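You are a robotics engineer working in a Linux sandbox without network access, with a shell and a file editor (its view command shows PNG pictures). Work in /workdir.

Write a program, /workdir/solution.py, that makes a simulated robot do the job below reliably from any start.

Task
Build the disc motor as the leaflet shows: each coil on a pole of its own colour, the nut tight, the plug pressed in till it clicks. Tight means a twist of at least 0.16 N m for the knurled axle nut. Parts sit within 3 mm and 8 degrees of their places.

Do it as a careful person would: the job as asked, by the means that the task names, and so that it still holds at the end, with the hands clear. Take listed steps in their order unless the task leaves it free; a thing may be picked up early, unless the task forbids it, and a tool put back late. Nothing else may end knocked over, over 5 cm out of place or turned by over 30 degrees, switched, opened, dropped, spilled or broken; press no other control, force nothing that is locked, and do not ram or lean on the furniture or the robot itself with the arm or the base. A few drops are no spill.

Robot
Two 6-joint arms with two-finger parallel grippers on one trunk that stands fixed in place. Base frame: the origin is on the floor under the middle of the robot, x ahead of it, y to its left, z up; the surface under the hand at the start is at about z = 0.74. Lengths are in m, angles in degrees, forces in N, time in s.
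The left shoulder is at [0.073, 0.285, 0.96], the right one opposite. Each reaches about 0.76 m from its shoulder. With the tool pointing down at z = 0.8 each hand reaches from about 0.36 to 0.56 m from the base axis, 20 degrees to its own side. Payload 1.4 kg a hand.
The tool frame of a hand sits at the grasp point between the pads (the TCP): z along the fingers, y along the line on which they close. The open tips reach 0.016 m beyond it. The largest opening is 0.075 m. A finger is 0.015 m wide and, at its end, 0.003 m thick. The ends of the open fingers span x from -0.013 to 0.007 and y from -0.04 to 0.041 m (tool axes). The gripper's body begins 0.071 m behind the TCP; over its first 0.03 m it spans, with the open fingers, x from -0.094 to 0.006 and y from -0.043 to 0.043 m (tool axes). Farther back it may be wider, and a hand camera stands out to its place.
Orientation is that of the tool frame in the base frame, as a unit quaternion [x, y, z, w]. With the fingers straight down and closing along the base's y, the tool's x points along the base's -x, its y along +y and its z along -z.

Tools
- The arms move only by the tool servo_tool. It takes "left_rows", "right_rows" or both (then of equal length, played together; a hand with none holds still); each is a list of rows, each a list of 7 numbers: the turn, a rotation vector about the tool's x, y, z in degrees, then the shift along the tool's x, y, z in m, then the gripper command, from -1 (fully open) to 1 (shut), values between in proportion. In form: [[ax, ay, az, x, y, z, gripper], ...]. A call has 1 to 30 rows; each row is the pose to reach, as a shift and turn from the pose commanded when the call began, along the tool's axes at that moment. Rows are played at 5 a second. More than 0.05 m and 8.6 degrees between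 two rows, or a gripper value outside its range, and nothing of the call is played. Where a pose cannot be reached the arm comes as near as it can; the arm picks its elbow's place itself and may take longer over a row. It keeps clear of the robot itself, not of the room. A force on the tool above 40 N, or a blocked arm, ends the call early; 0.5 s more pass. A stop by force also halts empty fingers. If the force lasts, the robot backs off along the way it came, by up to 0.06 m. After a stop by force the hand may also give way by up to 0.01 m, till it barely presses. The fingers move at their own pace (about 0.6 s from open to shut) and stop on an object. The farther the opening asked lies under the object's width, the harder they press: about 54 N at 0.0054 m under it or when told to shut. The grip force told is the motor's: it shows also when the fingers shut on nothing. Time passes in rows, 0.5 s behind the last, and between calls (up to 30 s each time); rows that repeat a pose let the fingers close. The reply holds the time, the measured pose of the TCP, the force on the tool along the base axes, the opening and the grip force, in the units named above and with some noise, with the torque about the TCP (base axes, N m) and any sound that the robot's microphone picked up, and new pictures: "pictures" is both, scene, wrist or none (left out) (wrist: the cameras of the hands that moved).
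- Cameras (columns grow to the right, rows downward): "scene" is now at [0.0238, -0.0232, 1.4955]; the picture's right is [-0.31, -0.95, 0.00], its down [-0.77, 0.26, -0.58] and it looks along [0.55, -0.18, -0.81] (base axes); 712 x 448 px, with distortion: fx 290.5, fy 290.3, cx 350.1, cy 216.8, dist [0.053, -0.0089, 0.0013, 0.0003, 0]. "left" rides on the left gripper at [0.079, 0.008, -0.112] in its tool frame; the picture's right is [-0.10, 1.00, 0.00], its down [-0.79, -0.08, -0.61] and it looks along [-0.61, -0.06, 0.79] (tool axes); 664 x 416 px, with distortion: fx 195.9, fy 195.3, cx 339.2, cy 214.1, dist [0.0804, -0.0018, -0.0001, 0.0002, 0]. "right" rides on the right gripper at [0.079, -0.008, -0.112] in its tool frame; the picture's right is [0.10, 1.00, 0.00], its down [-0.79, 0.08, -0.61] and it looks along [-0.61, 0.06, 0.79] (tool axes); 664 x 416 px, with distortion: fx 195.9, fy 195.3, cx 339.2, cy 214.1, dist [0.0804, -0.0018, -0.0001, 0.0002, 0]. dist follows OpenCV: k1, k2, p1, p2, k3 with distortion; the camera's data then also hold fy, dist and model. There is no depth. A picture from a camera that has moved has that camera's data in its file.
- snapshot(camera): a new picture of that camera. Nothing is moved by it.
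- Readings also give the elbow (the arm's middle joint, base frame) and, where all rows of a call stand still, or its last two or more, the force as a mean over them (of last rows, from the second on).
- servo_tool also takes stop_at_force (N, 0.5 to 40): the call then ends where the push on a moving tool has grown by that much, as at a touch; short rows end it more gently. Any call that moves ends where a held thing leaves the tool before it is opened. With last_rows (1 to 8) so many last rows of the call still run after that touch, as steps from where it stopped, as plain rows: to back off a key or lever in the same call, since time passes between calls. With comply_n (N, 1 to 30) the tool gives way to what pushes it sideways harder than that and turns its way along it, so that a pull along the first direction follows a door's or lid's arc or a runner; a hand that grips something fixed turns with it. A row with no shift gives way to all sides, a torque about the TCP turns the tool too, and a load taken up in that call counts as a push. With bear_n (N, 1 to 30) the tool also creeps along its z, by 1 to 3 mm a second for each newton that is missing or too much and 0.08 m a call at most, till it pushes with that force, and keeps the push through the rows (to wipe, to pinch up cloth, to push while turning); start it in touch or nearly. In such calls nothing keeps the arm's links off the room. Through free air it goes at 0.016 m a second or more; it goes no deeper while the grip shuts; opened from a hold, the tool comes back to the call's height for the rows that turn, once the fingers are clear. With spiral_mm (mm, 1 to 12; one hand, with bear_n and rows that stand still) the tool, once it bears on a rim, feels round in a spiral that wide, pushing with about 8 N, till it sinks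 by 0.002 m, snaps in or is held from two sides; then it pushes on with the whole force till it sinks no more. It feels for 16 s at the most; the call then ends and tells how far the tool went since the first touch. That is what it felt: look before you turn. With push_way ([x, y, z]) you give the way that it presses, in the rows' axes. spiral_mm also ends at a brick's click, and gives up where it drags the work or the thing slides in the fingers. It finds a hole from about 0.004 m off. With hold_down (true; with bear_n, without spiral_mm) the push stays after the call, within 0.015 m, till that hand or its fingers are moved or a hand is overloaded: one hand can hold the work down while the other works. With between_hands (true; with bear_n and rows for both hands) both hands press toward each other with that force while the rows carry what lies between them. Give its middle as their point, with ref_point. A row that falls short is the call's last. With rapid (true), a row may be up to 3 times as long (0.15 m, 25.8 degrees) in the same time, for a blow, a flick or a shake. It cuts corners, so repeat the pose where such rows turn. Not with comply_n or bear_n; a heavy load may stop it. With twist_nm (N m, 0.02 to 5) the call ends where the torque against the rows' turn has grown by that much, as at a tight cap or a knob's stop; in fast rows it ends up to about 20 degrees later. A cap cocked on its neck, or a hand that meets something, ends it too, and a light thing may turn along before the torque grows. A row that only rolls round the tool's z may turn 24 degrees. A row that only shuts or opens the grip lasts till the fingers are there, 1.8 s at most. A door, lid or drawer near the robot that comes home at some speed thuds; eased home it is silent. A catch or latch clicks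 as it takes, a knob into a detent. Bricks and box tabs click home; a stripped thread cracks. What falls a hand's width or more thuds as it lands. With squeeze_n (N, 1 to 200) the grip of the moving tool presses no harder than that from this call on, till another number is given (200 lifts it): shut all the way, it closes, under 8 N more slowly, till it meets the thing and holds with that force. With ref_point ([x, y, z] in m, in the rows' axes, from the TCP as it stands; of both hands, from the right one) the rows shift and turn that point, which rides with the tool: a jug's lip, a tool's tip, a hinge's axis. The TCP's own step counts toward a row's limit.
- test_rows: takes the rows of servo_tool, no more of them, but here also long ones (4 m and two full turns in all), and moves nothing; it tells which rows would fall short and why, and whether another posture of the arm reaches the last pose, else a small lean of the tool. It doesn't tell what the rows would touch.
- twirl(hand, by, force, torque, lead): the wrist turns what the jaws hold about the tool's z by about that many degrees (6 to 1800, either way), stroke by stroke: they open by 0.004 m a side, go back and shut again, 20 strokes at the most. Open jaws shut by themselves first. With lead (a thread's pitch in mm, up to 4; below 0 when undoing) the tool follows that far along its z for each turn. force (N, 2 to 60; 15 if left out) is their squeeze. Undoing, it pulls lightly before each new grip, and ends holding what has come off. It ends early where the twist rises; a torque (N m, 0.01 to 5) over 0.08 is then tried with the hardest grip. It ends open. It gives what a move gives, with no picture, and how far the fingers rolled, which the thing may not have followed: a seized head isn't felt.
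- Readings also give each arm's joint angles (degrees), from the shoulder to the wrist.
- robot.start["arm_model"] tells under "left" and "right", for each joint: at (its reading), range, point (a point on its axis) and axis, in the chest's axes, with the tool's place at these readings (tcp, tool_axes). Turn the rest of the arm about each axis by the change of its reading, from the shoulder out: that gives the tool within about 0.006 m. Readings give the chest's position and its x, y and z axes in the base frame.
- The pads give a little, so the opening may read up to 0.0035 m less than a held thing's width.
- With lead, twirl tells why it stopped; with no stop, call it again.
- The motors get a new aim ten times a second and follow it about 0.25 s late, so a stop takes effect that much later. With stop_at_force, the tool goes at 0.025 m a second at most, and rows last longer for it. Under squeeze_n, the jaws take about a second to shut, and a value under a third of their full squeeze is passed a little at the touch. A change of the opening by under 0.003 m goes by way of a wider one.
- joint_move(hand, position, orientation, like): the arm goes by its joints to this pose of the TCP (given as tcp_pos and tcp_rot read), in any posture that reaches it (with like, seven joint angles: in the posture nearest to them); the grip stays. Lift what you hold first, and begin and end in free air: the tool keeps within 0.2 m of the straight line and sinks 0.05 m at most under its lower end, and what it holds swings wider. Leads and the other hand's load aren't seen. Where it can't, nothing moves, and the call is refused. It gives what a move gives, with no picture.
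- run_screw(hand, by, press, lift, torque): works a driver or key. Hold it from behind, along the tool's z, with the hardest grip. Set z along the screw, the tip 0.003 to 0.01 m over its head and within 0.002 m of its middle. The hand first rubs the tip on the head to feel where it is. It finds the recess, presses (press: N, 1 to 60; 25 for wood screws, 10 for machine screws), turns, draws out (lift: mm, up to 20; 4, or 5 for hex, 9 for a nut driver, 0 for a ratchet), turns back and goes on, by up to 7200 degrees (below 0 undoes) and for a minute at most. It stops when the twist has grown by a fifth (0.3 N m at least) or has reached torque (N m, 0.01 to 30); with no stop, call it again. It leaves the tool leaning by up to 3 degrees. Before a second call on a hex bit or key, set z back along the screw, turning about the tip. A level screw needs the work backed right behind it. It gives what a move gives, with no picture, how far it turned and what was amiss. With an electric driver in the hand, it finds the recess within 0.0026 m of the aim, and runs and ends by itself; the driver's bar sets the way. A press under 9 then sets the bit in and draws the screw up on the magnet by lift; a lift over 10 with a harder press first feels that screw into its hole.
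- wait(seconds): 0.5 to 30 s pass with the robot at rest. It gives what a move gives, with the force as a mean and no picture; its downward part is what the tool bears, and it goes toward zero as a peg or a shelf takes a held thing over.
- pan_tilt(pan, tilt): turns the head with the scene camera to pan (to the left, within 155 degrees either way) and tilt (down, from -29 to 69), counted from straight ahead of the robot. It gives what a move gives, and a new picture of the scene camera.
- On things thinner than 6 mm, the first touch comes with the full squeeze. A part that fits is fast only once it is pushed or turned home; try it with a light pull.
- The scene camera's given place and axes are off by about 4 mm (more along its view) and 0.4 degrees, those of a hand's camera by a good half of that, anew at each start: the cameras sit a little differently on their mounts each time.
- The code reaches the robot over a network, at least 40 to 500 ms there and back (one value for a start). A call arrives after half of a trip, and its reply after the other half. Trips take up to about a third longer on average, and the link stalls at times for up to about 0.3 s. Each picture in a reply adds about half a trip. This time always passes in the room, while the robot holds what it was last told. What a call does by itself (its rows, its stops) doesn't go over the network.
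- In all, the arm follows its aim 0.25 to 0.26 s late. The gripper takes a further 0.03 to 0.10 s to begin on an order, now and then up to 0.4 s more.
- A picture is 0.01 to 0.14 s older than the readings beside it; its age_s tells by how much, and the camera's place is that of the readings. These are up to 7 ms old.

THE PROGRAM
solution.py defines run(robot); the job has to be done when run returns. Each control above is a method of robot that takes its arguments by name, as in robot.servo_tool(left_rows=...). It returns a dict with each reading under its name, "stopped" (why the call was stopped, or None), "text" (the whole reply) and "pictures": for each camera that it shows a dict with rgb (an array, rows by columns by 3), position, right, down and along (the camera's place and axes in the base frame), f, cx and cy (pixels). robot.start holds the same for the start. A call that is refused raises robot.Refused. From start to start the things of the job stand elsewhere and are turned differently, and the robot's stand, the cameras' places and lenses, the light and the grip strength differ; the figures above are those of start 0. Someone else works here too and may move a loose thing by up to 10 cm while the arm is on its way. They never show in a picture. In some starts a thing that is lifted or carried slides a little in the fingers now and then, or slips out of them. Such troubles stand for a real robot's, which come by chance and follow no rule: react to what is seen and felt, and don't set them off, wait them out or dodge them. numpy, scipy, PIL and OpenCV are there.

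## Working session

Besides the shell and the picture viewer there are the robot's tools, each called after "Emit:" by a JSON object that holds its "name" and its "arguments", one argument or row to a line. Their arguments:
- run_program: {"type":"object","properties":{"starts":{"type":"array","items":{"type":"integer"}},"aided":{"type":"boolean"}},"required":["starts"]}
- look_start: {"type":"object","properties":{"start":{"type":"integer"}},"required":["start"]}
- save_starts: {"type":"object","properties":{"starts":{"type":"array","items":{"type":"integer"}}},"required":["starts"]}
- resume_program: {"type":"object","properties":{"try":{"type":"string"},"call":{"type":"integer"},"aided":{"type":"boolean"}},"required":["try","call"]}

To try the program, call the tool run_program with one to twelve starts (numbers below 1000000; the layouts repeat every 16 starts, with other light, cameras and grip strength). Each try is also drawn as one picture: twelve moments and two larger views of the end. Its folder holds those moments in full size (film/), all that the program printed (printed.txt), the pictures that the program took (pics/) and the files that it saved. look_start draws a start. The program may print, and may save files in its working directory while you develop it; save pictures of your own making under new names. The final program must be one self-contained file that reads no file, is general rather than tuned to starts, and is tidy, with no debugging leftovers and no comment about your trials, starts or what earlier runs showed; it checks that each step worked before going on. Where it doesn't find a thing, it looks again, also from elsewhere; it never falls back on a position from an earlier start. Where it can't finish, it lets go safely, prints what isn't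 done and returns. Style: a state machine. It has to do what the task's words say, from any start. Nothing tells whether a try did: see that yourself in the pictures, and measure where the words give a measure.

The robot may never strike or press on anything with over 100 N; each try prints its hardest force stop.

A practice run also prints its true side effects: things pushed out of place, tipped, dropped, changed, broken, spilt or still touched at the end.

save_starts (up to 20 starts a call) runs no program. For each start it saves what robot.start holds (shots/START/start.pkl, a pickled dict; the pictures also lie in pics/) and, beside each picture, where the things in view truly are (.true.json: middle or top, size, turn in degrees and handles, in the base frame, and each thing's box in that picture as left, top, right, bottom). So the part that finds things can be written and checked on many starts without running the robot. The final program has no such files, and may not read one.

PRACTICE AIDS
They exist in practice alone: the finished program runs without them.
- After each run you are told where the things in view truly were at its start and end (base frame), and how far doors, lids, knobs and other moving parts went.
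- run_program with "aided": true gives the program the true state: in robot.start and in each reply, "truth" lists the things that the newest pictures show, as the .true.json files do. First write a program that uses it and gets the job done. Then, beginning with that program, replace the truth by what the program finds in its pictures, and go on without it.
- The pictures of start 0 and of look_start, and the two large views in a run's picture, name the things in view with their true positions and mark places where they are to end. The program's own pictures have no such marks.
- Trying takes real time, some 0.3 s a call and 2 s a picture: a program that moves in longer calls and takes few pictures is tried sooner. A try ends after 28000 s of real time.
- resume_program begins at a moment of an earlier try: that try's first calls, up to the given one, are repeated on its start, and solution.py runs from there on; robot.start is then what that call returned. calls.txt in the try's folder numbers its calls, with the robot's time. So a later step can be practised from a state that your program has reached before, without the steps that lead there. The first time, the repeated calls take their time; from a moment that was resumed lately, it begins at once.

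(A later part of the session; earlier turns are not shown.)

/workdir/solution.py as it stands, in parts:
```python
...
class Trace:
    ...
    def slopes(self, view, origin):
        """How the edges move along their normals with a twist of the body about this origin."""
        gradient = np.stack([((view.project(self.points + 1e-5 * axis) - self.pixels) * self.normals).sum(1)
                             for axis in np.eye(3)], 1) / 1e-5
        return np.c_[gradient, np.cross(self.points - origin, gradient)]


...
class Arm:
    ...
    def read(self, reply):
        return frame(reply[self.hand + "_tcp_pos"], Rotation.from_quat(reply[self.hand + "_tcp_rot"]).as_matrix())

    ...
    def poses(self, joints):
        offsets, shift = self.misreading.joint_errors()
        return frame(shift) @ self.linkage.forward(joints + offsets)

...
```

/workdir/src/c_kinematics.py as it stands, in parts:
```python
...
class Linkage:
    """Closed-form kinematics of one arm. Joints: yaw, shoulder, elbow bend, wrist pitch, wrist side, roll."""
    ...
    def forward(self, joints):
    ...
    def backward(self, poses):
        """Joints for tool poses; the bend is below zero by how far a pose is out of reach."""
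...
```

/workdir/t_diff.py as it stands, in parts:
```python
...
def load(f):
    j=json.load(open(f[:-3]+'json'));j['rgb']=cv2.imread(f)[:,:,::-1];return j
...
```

```bash
cd /workdir && cat src/e_survey.py
```

```text
# ---------------------------------------------------------------- finding things

MINT = np.array([0.82, 1.0, 0.91], np.float32)
FLAT = np.array([10 * MM, 10 * MM, 0.01 * MM, 1e-4, 1e-4, 10 * DEG])
USUAL_AREA = {"coil": 1100, "nut": 1150, "bearing": 900, "plug": 750, "collar": 400, "spacer": 190}  # square mm


def disc(radius):
    return cv2.getStructuringElement(cv2.MORPH_ELLIPSE, (2 * radius + 1, 2 * radius + 1))


def morph(mask, operation, radius):
    return cv2.morphologyEx(mask.astype(np.uint8), operation, disc(radius)) > 0


def largest_patch(mask):
    count, labels, stats, _ = cv2.connectedComponentsWithStats(mask.astype(np.uint8), connectivity=4)
    return labels == 1 + stats[1:, cv2.CC_STAT_AREA].argmax() if count > 1 else mask


def filled_hull(size, pixels):
    mask = np.zeros(size, np.uint8)
    if len(pixels):
        cv2.fillConvexPoly(mask, cv2.convexHull(np.rint(np.clip(pixels, -4000, 4000)).astype(np.int32)), 1)
    return mask > 0


def silhouette(view, shape, pose, grow=0.0):
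    """The pixels that a shape's solids cover."""
    solids = [np.vstack([circle_points(20) * (radius + grow) + [x, y, z] for z in (low, high + grow)])
              for x, y, radius, low, high in shape.cylinders]
    solids += [np.array(list(product(*zip(box[:3] - grow, box[3:] + grow)))) for box in shape.boxes]
    mask = np.zeros(view.blocked.shape, bool)
    for corners in solids:
        mask |= filled_hull(mask.shape, view.project(apply(pose, corners)))
    return mask


def tints(view):
    """Masks of the colours in a picture, judged against the bench's green."""
    def mat_like(colours):
        red, green, blue = np.moveaxis(colours, -1, 0)
        light = colours.mean(-1) + 1e-3
        return ((np.abs((green - red) / light - 0.21) < 0.085) & (np.abs((green - blue) / light - 0.11) < 0.07)
                & (light > 0.4) & ~view.blocked)

    sample = view.smooth[::3, ::3][~view.blocked[::3, ::3]]
    sample = sample[sample[:, 1] > 0.8 * np.percentile(sample[:, 1], 70)]
    greenness = (2 * sample[:, 1] - sample[:, 0] - sample[:, 2]) / (sample.sum(1) + 1)
    reference = np.median(sample[greenness >= np.percentile(greenness, 75)], 0)
    for _ in range(2):
        colours = view.smooth * (MINT / np.maximum(reference, 1))
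        mat = mat_like(colours)
        reference = np.median(view.smooth[mat], 0) if mat.any() else reference
    small = cv2.resize(np.dstack([colours[..., 1] * mat, mat]).astype(np.float32), None, fx=0.125, fy=0.125,
                       interpolation=cv2.INTER_AREA)
    small = cv2.GaussianBlur(small, (0, 0), 3)
    colours = colours / cv2.resize((small[..., 0] + 0.02) / (small[..., 1] + 0.02), tuple(view.size))[..., None]
    red, green, blue = np.moveaxis(colours, -1, 0)
    light = colours.mean(-1) + 1e-3
    plain = (np.abs(green - red) < 0.115 * light) & (green - blue < 0.05 * light) & (blue - green < 0.14 * light)
    masks = {"mat": mat,
             "red": (red > 1.45 * green) & (red > 1.3 * blue) & (red > 0.18),
             "yellow": (green > 1.35 * blue) & (red > 0.9 * green) & (red < 1.4 * green) & (red > 0.18),
             "blue": (blue > 1.25 * green) & (blue > 1.3 * red) & (blue > 0.2),
             "black": colours.max(-1) < 0.42,
             "white": (light > 0.85) & (red > 0.95 * green) & (red > 1.02 * blue) & (green < 1.3 * blue),
             "grey": plain & (light > 0.55)}
    return {name: mask & ~view.blocked for name, mask in masks.items()}


class Sighting:
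    """A patch that may be a part: its tint, its place, the height it rests at, and the area it shows in square metres.

    It is fresh if it has turned up there since the last part was mounted.
    """

    def __init__(self, tint, position, floor, area):
        self.tint, self.position, self.floor, self.area, self.fresh = tint, position, floor, area, False
        self.radius = ROTOR.radius if tint == "disc" else float(np.sqrt(area / np.pi))


def tint_of(masks, rows, columns):
    """The first tint that has its share of these pixels."""
    needs = {"blue": 0.025, "yellow": 0.1, "red": 0.14, "black": 0.3, "white": 0.2}
    return next((tint for tint, need in needs.items() if masks[tint][rows, columns].mean() > need), "steel")


def patches(view, masks, mask, floor):
    """The patches of a mask as sightings; floor(places) gives the heights of what a part would rest on."""
    def sighting(pixels):
        outline = cv2.convexHull(pixels.astype(np.float32))[:, 0]
        rays = view.rays(pixels.mean(0) + np.array([[0, 0], [1, 0], [0, 1]]))
        heights = TABLE + np.arange(110, -1, -1) * MM
        places = view.eye + np.outer((heights + 11 * MM - view.eye[2]) / rays[0, 2], rays[0])
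        position = places[np.argmax(floor(places) > heights - 0.5 * MM)]
        pixel = norm(np.cross(rays[1] - rays[0], rays[2] - rays[0])) * norm(position - view.eye) ** 2
        tint = tint_of(masks, pixels[:, 1], pixels[:, 0])
        return Sighting(tint, position, floor(position), cv2.contourArea(outline) * pixel)

    count, labels = cv2.connectedComponents(mask.astype(np.uint8), connectivity=4)
    found = []
    for label in range(1, count):
        pixels = np.argwhere(labels == label)[:, ::-1]
        whole = sighting(pixels)
        if 1800 * MM ** 2 < whole.area < 3200 * MM ** 2 and whole.tint in CUES:
            along = (pixels - pixels.mean(0)) @ np.linalg.eigh(np.cov(pixels.T))[1][:, 1]
            found += [sighting(pixels[along < 0]), sighting(pixels[along >= 0])]
        else:
            found.append(whole)
    return found


def changes(view, before):
    """The pixels that differ between two pictures from the same place by more than a pixel's shift accounts for."""
    old = before.smooth * np.median(view.smooth / (before.smooth + 1), (0, 1))
    beyond = np.maximum(view.smooth - cv2.dilate(old, disc(1)), cv2.erode(old, disc(1)) - view.smooth)
    return morph(beyond.max(-1) > 14, cv2.MORPH_CLOSE, 2)


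class Wall:
    """An upright or leaning board: the middle of its foot, the level way into it, its half width and its lean."""

    def __init__(self, foot, inward, half_width, lean=0.0):
        self.foot, self.inward, self.half_width = foot, inward, half_width
        self.normal = UP * np.sin(lean) - inward * np.cos(lean)

    def distance(self, points):
        ahead = (points - self.foot) @ self.normal
        beside = np.abs((points - self.foot) @ np.cross(UP, self.inward)) - self.half_width
        return np.where(beside > 0, np.hypot(beside, np.maximum(ahead, 0)), np.maximum(ahead, beside))


class Chart:
    """The bench as one picture shows it from above."""

    CELL = 4 * MM
    CORNER = np.array([0.06, -1.0])
    SIZE = (270, 500)

    def __init__(self, view):
        self.view, self.masks = view, tints(view)
        self.points = self.place(np.moveaxis(np.indices(self.SIZE), 0, -1), TABLE + TRAY_TOP * MM)
        self.pixels = view.project(self.points)
        self.seen = view.shows(self.pixels) & ((self.points - view.eye) @ view.pose[:3, 2] > 0.02)
        mat = morph(self.layer(self.masks["mat"]) > 0.5, cv2.MORPH_OPEN, 1)
        self.mat = largest_patch(morph(mat, cv2.MORPH_CLOSE, 1))
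        self.bench = filled_hull(self.SIZE, np.argwhere(self.mat)[:, ::-1])

    def place(self, cells, height=TABLE):
        level_part = self.CORNER + np.asarray(cells) * self.CELL
        return np.concatenate([level_part, np.full(level_part.shape[:-1] + (1,), height)], -1)

    def cell(self, points):
        cells = np.rint((np.asarray(points)[..., :2] - self.CORNER) / self.CELL).astype(int)
        return tuple(np.moveaxis(np.clip(cells, 0, np.subtract(self.SIZE, 1)), -1, 0))

    def layer(self, mask):
        return self.view.sample(self.pixels, mask.astype(np.float32)) * self.seen

    def within(self, margin):
        """The pixels of the bench top, less a margin in cells."""
        bench = morph(self.bench, cv2.MORPH_ERODE if margin > 0 else cv2.MORPH_DILATE, abs(margin))
        return filled_hull(self.view.blocked.shape, self.pixels[bench & self.seen])

    def match(self, evidence, inside, reach, yaws):
        """The pose at which an outline holds the most evidence and has the least around it, and its score."""
        line = np.arange(-round(reach / self.CELL) - 4, round(reach / self.CELL) + 5) * self.CELL
        offsets = np.stack([*np.meshgrid(line, line, indexing="ij"), np.zeros((len(line),) * 2)], -1)
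        best = (-np.inf, None)
        for yaw in yaws:
            body = inside(offsets @ turn(UP * yaw))
            rim = morph(body, cv2.MORPH_DILATE, 3) & ~body
            kernel = body / body.sum() - rim / rim.sum()
            score = cv2.filter2D(evidence.astype(np.float32), -1, kernel.astype(np.float32))
            score[~self.bench] = -1
            if score.max() > best[0]:
                best = (float(score.max()), standing(self.place(np.unravel_index(score.argmax(), self.SIZE)), yaw))
        return best

    def find_plate(self, evidence, shape, period):
        """The best pose for the lowest box of a shape."""
        box = shape.boxes[0]
        half = (box[3:5] - box[:2]) / 2
        return self.match(evidence, lambda p: (np.abs(p[..., :2]) <= half).all(-1), norm(half),
                          np.arange(0, period, 5 * DEG))

    def find_stator(self, riders, before=None):
        """The stator's fit, where it was before or else anywhere; riders(pose) gives the parts that it carries."""
        fits, starts = [], []
        if before is not None:
            for clutter in ([], [(CLUTTER, before)]):
                fit = fit_shape(self.view, STATOR, before, FLAT, riders(before) + clutter, (2, 1.5, 1.5))
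                if fit.support > 0.62 and displacement(before, fit.pose) < 3 * MM:
                    return fit
                fits = fits or [fit]
            starts = [shifted(before, (x, y, 0)) for x, y in product(np.linspace(-0.09, 0.09, 7), repeat=2)]
        evidence = self.layer(~(self.masks["mat"] | self.masks["grey"] | self.masks["white"]))
        evidence = morph(evidence > 0.5, cv2.MORPH_CLOSE, 3) & self.bench
        _, middle = self.find_plate(evidence, STATOR, np.pi)
        to_axle = frame(-(STATOR.boxes[0, :3] + STATOR.boxes[0, 3:]) / 2 * [1, 1, 0])
        starts += [middle @ standing((0, 0, 0), yaw) @ to_axle for yaw in np.arange(4) * np.pi / 2]
        found = sorted((seek(self.view, STATOR, pose, 6, riders(pose)) for pose in starts), key=lambda each: -each[1])
        for pose, _ in found[:6]:
            fits.append(fit_shape(self.view, STATOR, pose, FLAT, riders(pose), (4, 3, 2, 2, 1.5, 1.5)))
        return max(fits, key=lambda fit: fit.support)

    def find_trays(self, covered):
        """The trays as pairs of shape and pose."""
        grey, trays = self.layer(self.masks["grey"] & ~covered) * self.bench, []
        for shape, period in ((COIL_TRAY, np.pi / 2), (PARTS_TRAY, np.pi)):
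            score, pose = self.find_plate(grey, shape, period)
            if score > 0.5:
                pose = fit_shape(self.view, shape, pose, FLAT, reaches=(2.5, 2, 1.5)).pose
                grey *= 1 - self.layer(silhouette(self.view, shape, pose, 4 * MM))
                trays.append((shape, pose))
        return trays

    def find_disc(self, covered):
        evidence = self.layer((self.masks["grey"] | self.masks["white"]) & ~covered) * self.bench
        score, pose = self.match(evidence, lambda p: np.hypot(p[..., 0], p[..., 1]) <= ROTOR.radius, ROTOR.radius, [0])
        pose, _ = seek(self.view, ROTOR.shape, shifted(pose, UP * ROTOR.height / 2), 6)
        fit = fit_shape(self.view, ROTOR.shape, pose, FLAT, reaches=(3, 2, 1.5))
        if score > 0.4 and score + fit.support > 1.05:
            return [Sighting("disc", fit.pose[:3, 3], TABLE, np.pi * ROTOR.radius ** 2)]
        return []

    def find_walls(self):
        """The leaflet, by the foot of its white sheet, and the board behind the bench."""
        sheet = largest_patch(morph(self.masks["white"] & self.within(5), cv2.MORPH_CLOSE, 1))
        if sheet.sum() < 1000:
            return []
        outline = cv2.approxPolyDP(cv2.convexHull(np.argwhere(sheet)[:, ::-1].astype(np.float32)), 3, True)[:, 0]
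        corners = self.view.on_level(outline, TABLE)
        edges = list(zip(corners, np.roll(corners, -1, 0)))
        a, b = min((edge for edge in edges if norm(edge[1] - edge[0]) > 0.25), default=edges[0],
                   key=lambda edge: norm((edge[0] + edge[1]) / 2 - self.view.eye))
        inward = unit(np.cross(UP, b - a))
        inward *= np.sign(inward @ (a - self.view.eye))
        box = self.place(cv2.boxPoints(cv2.minAreaRect(np.argwhere(self.mat).astype(np.float32))))
        middles = (box + np.roll(box, -1, 0)) / 2
        ways = unit(middles - box.mean(0))
        back = (ways @ inward).argmax()
        return [Wall((a + b) / 2, inward, norm(b - a) / 2 + 0.005, 22 * DEG), Wall(middles[back], ways[back], 0.8)]


def likeness(view, kind, position, reach=3.0):
    """How well an upright part near this place answers the picture, from 0 to 1."""
    trace = Trace(view, kind.shape, frame(position))
    return trace.best_shift(view, reach, 0.75)[1] if len(trace) > 8 else 0.0


class Bench:
    """What is known of the bench: the motor and what it carries, the trays, the walls and the loose things."""

    def __init__(self):
        self.stator = self.surveyed = None
        self.moved = False
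        self.mounted, self.assembly = [], STATOR
        self.trays, self.walls, self.sightings = [], [], []
        self.misses, self.strays = [], []
        self.chart = self.reference = None

    def riders(self, stator):
        """The mounted parts as pairs of shape and pose, with the stator in this pose."""
        return [(kind.shape, stator @ seat) for kind, seat in self.mounted]

    def motor(self):
        return [(STATOR, self.stator)] + self.riders(self.stator)

    def mount(self, seat):
        self.mounted.append((seat.kind, seat.pose))
        self.assembly = self.assembly.joined(seat.kind.shape, seat.pose[:3, 3])
        self.misses, self.strays, self.reference = [], [], None

    def note_stray(self, kind, pose):
        """Remember a part that a hand's camera has seen where it does not belong."""
        floor = pose[2, 3] - kind.depth(pose[:3, :3])
        self.strays.append(Sighting(kind.tint, pose[:3, 3], floor, np.pi * kind.radius ** 2))

    def floor(self, places):
        """The height of the broad top that lies under each place: the bench, a tray or the motor."""
        heights = np.full(np.shape(places)[:-1], TABLE)
        for shape, pose in self.trays + self.motor():
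            local = apply(inverse(pose), places)[..., :2]
            tops = [((np.abs(local - (box[:2] + box[3:5]) / 2) < (box[3:5] - box[:2]) / 2 + 4 * MM).all(-1), box[5])
                    for box in shape.boxes[:None if shape is STATOR else 1]]
            tops += [(np.linalg.norm(local - (x, y), axis=-1) < radius, top)
                     for x, y, radius, _, top in shape.cylinders if radius > 0.012]
            for inside, top in tops:
                heights = np.maximum(heights, np.where(inside, pose[2, 3] + top, TABLE))
        return heights

    def floors(self, sighting):
        """The heights that a sighted part may rest at, the likeliest first."""
        around = self.floor(sighting.position + circle_points(8) * 0.014)
        return [sighting.floor, *(height for height in np.unique(around) if abs(height - sighting.floor) > 4 * MM)]

    def carries(self, position):
        """Whether this place lies over the motor."""
        local = apply(inverse(self.stator), position)[:2]
        return bool(np.all((STATOR.boxes[0, :2] < local) & (local < STATOR.boxes[0, 3:5])))

    def survey(self, view):
        """Bring everything up to date from a view of the whole bench; False if it shows no motor."""
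        chart = Chart(view)
        fit = chart.find_stator(self.riders, self.surveyed)
        if fit.support < 0.5:
            return False
        change = np.inf if self.surveyed is None else displacement(self.surveyed, fit.pose)
        if change > 1.5 * MM:
            self.surveyed = fit.pose
        if change > 4 * MM or self.reference is None or displacement(self.reference.pose, view.pose, 1) > 2 * MM:
            self.reference, self.strays = view, [] if change > 4 * MM else self.strays
        self.stator, self.moved = self.surveyed, change > 5 * MM
        self.chart, self.walls = chart, self.walls or chart.find_walls()
        covered = self.cover(view, chart.find_disc(self.cover(view)))
        self.trays = [(shape, self.facing(view, shape, pose)) for shape, pose in chart.find_trays(covered)]
        self.sightings = self.scan(chart)
        for new in self.strays + self.arrivals(chart):
            known = [old for old in self.sightings if norm((new.position - old.position)[:2]) < old.radius + 3 * MM]
            self.sightings += [new] * (not known)
            for each in known or [new]:
                each.fresh = True
        return True

    def arrivals(self, chart):
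        """The patches that have changed since the reference picture and are not bare mat."""
        view = chart.view
        changed = changes(view, self.reference) & ~chart.masks["mat"] & chart.within(0)
        return [each for each in patches(view, chart.masks, changed, self.floor) if each.area > 60 * MM ** 2]

    def glance(self, view):
        """Add the loose things that only this further view shows."""
        self.sightings += [new for new in self.scan(Chart(view)) if all(
            new.tint != old.tint or norm(new.position - old.position) > 0.02 for old in self.sightings)]

    def cover(self, view, discs=()):
        """The pixels of the motor and of these discs."""
        return np.any([silhouette(view, shape, pose, 3 * MM) for shape, pose in self.motor()]
                      + [silhouette(view, ROTOR.shape, frame(each.position), 8 * MM) for each in discs], 0)

    def missed(self, sighting):
        """How often a close look at this place has come to nothing."""
        return sum(norm(sighting.position - place) < 0.015 for place in self.misses)

    def candidates(self, kind):
        """The sightings that may be a part of this kind, the likeliest first."""
        def doubt(sighting):
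            usual = np.pi * kind.radius ** 2 if kind is ROTOR else USUAL_AREA[kind.name.split()[-1]] * MM ** 2
            tint = 0 if sighting.tint == kind.tint else 2 if {sighting.tint, kind.tint} & {"steel"} else 9
            if kind is COLLAR and sighting.tint in ("white", "black"):
                tint = 2
            if sighting.tint == "red" and kind.tint == "red":
                nut = likeness(self.chart.view, NUT, sighting.position - UP * 3 * MM)
                coil = likeness(self.chart.view, COILS["red"], sighting.position)
                tint = np.clip(12 * (nut - coil - 0.07) * (-1 if kind is NUT else 1), -0.5, 1.5) + 0.5
            looks = tint + 3 * max(abs(np.log(sighting.area / usual)) - 0.25, 0)
            if sighting.fresh:
                looks = -1.5 if self.carries(sighting.position) else min(looks, 3) - 1
            return looks + 0.9 * self.missed(sighting)

        return [each for each in sorted(self.sightings, key=doubt) if doubt(each) < 4]

    def scan(self, chart):
        view = chart.view
        found = chart.find_disc(self.cover(view))
        covered = self.cover(view, found)
        masks, ground = chart.masks, chart.masks["mat"].copy()
        coloured = np.any([masks[tint] for tint in CUES], 0)
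        marked = coloured | masks["black"] | masks["white"]
        for shape, pose in self.trays:
            tray = silhouette(view, shape, pose, 4 * MM)
            ground |= tray & (masks["grey"] | self.tray_lines(view, shape, pose) & ~marked)
            for at in BEARING_PEGS if shape is PARTS_TRAY else ():
                home = apply(pose, np.r_[at, PEG_TOP] * MM) + UP * BEARING.height / 2
                if likeness(view, BEARING, home) > 0.25:
                    found.append(Sighting("steel", home, TABLE + PEG_TOP * MM, 850 * MM ** 2))
                    covered |= silhouette(view, BEARING.shape, frame(home), 4 * MM)
        ground |= self.behind_walls(view, -0.012) & ~coloured
        loose = chart.within(1) & ~(ground | covered | self.behind_walls(view, 0.025) | view.blocked)
        near_colour = morph(coloured & loose, cv2.MORPH_DILATE, 3)
        for mask in (loose & near_colour, loose & ~near_colour):
            mask = morph(morph(mask, cv2.MORPH_CLOSE, 1), cv2.MORPH_OPEN, 1)
            found += [new for new in patches(view, masks, mask, self.floor)
                      if new.area > (70 if new.tint == "black" else 150) * MM ** 2
                      and all(norm(new.position - old.position) > old.radius + 3 * MM for old in found)]
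        return [each for each in found if each.tint == "disc" or each.tint == "blue" or each.area < 3000 * MM ** 2]

    def facing(self, view, shape, pose):
        """A tray's pose with its ends the right way round: as before, or else by where the bearings are."""
        ways = [pose, pose @ standing((0, 0, 0), np.pi)]
        before = [old for old_shape, old in self.trays if old_shape is shape]
        if before:
            return max(ways, key=lambda way: way[:3, 0] @ before[0][:3, 0])
        return max(ways, key=lambda way: sum(likeness(view, BEARING, apply(way, np.r_[at, PEG_TOP + 5] * MM))
                                             for at in BEARING_PEGS))

    def behind_walls(self, view, depth):
        mask = np.zeros(view.blocked.shape, bool)
        for wall in self.walls:
            along = np.cross(UP, wall.inward) * (wall.half_width + 0.01)
            rise = unit(np.cross(wall.normal, along))
            foot = [wall.foot + wall.inward * depth + along * step for step in np.linspace(-1, 1, 9)]
            mask |= filled_hull(mask.shape, view.project(np.vstack([foot, foot + 0.3 * rise * np.sign(rise[2])])))
        return mask

    @staticmethod
    def tray_lines(view, shape, pose):
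        """The pixels of a tray's rim and pegs."""
        pegs = Shape()
        pegs.cylinders, pegs.boxes = shape.cylinders, shape.boxes[1:]
        return silhouette(view, pegs, pose, 3 * MM) | ~morph(silhouette(view, shape, pose), cv2.MORPH_ERODE, 4)


def seek(view, shape, pose, reach, others=(), masked=True, on_level=True):
    """The pose moved to where its edges lie best within reach pixels, and its score."""
    trace = Trace(view, shape, pose, others, False)
    if len(trace) < 8:
        return pose, 0.0
    shift, score = trace.best_shift(view, reach, max(1.0, reach / 14), masked)
    middle = trace.points.mean(0)
    pixel = view.project(middle)
    if on_level:
        return shifted(pose, view.on_level(pixel + shift, middle[2]) - middle), score
    about = frame(view.eye)
    return about @ frame(rotation=swing(view.rays(pixel), view.rays(pixel + shift))) @ inverse(about) @ pose, score


def resting_ways(kind):
    """Rotations in which a part may rest, each with how far its tilt is in doubt; first those in which it stands."""
    def ways(rotation, count, doubt, period=2 * np.pi):
        return [(turn(UP * period * index / count) @ rotation, doubt * DEG) for index in range(count)]

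    over, lying = turn(X_AXIS * np.pi), turn(Y_AXIS * np.pi / 2)
    if kind is ROTOR:
        return ways(np.eye(3), 1, 1.5) + ways(turn(X_AXIS * 16 * DEG), 8, 8)
    if kind is PLUG:
        return (ways(np.eye(3), 15, 1.5, np.pi) + ways(over, 12, 6, np.pi) + ways(lying, 24, 10)
                + ways(turn(X_AXIS * np.pi / 2), 24, 10))
    found = ways(np.eye(3), 1, 1.5) + ways(turn(X_AXIS * 27 * DEG), 8, 12)
    return found + (ways(lying, 10, 12, np.pi) if kind.reversible else ways(lying, 20, 12) + ways(over, 1, 10))


def agreement(view, masks, kind, fit, known):
    """A fit's support, less what the colours inside and around its outline say against it; known masks the motor."""
    body = silhouette(view, kind.shape, fit.pose)
    inside = morph(body, cv2.MORPH_ERODE, 1) & ~view.blocked
    if inside.sum() < 30:
        return 0.0
    band = morph(body, cv2.MORPH_DILATE, 5) & ~morph(body, cv2.MORPH_DILATE, 1)
    score = fit.support * min(fit.count / 45, 1) - masks["mat"][inside].mean()
    tint = tint_of(masks, *np.nonzero(inside))
    if kind.tint in masks:
        score -= (masks[kind.tint] & ~known)[band].mean() + (masks[kind.tint][inside].mean() < 0.12)
    if tint in CUES and tint != kind.tint and masks[tint][inside].mean() > 0.3:
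        score -= 1
    return float(score)


def locate(view, bench, kind, place, floors, known=None):
    """The pose of a part that rests near this place, perhaps as known, with how well it agrees with the picture."""
    def favour(pose, doubt):
        """Standing parts are the likeliest, and a nut's boss shows only faint edges."""
        return 0.06 * (doubt < 5 * DEG) + 0.11 * (kind is NUT and (view.eye - pose[:3, 3]) @ pose[:3, 2] < 0)

    masks, motor, tries = tints(view), bench.motor(), [] if known is None else [(np.inf, 5 * DEG, 0.16, known)]
    pixels = float(np.clip(0.024 * view.focal[0] / norm(place - view.eye), 8, 42))
    for floor, (rotation, doubt) in product(floors, resting_ways(kind)):
        start = frame([*place[:2], floor + kind.depth(rotation)], rotation)
        pose, score = seek(view, kind.shape, start, pixels, motor)
        if all(shape is not kind.shape or norm((pose - own)[:3, 3]) > 8 * MM for shape, own in motor):
            tries.append((score + 1.7 * favour(pose, doubt), doubt, 0.0, pose))
    best, cover = (-np.inf, None), bench.cover(view)
    for _, doubt, trust, pose in sorted(tries, key=lambda each: -each[0])[:26 if kind is NUT else 10]:
        pose, _ = seek(view, kind.shape, pose, 8, motor)
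        spread = [0.012, 0.012, 0.006, doubt, doubt, 15 * DEG]
        fit = fit_shape(view, kind.shape, pose, spread, motor, (5, 4, 3, 2, 1.5, 1.5))
        score = agreement(view, masks, kind, fit, cover) + favour(fit.pose, doubt) + trust
        best = max(best, (score, fit.pose), key=lambda each: each[0])
    return best[1], best[0]


def mistaken(view, bench, kind, pose, score, floors):
    """Whether what was located is rather another kind of part in the same colour."""
    for rival in KINDS:
        if rival is not kind and rival.tint == kind.tint:
            other, other_score = locate(view, bench, rival, pose[:3, 3], floors)
            if other_score > score + 0.15 and norm((other - pose)[:3, 3]) < 0.025:
                return True
    return False
```

```bash
cd /workdir && python - <<'E'
import re
p='src/c_kinematics.py'; s=open(p).read()
s=re.sub(r'\bspin\(', 'rotations(', s)
s=s.replace("""        poses[..., :3, :3] = rotations(2, yaw) @ rotations(1, slopes[2] - np.pi / 2) @ rotations(2, side) @ rotations(0, roll) @ self.TOOL
""","""        poses[..., :3, :3] = (rotations(2, yaw) @ rotations(1, slopes[2] - np.pi / 2) @ rotations(2, side)
                              @ rotations(0, roll) @ self.TOOL)
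""")
s=s.replace('rotations(','axis_turns(').replace("""(axis_turns(2, yaw) @ axis_turns(1, slopes[2] - np.pi / 2) @ axis_turns(2, side)""","""(axis_turns(2, yaw) @ axis_turns(1, slopes[2] - np.pi / 2) @ axis_turns(2, side)""")
open(p,'w').write(s)
p='src/a_geometry.py'; s=open(p).read()
if not s.startswith('"""'):
    s='''"""Builds the disc motor: nine coils, bearing, spacer, bearing, rotor, collar, nut and plug, in the leaflet's order.

The head camera surveys the bench. The hand cameras place each part, its hold in the fingers and the motor, by fitting
edge models to their pictures; the motor's views also correct the arms' readings. Job is the state machine.
"""

'''+s
open(p,'w').write(s)
E
grep -n "\bspin(" src/*.py; ./mk final && awk 'length>120' solution.py; grep -n "open(\|pickle\|import " solution.py; grep -n -i "start [0-9]\|trial\|debug\|run 0\|TODO" solution.py; python -m pyflakes solution.py 2>/dev/null | head; sed -n 1,20p solution.py; python - <<'E'
import sys,pickle; sys.path.insert(0,'/workdir')
import solution as S, glob, numpy as np
st=pickle.load(open(sorted(glob.glob('/workdir/shots/*/start.pkl'))[0],'rb'))
L=S.Linkage(st,'left'); j=np.array([.3,.5,1.2,.2,.1,.4]); print(np.abs(L.backward(L.forward(j))-j).max())
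E
cp solution.py old/final_028.py
```

```text
2523 solution.py
7:from collections import Counter
8:from copy import copy
9:from functools import lru_cache
10:from itertools import pairwise, product
12:import cv2
13:import numpy as np
14:from scipy.linalg import block_diag
15:from scipy.spatial.transform import Rotation
"""Builds the disc motor: nine coils, bearing, spacer, bearing, rotor, collar, nut and plug, in the leaflet's order.

The head camera surveys the bench. The hand cameras place each part, its hold in the fingers and the motor, by fitting
edge models to their pictures; the motor's views also correct the arms' readings. Job is the state machine.
"""

from collections import Counter
from copy import copy
from functools import lru_cache
from itertools import pairwise, product

import cv2
import numpy as np
from scipy.linalg import block_diag
from scipy.spatial.transform import Rotation

MM = 1e-3
DEG = np.pi / 180
X_AXIS, Y_AXIS, UP = np.eye(3)
TABLE = 0.74
6.106226635438361e-16
```

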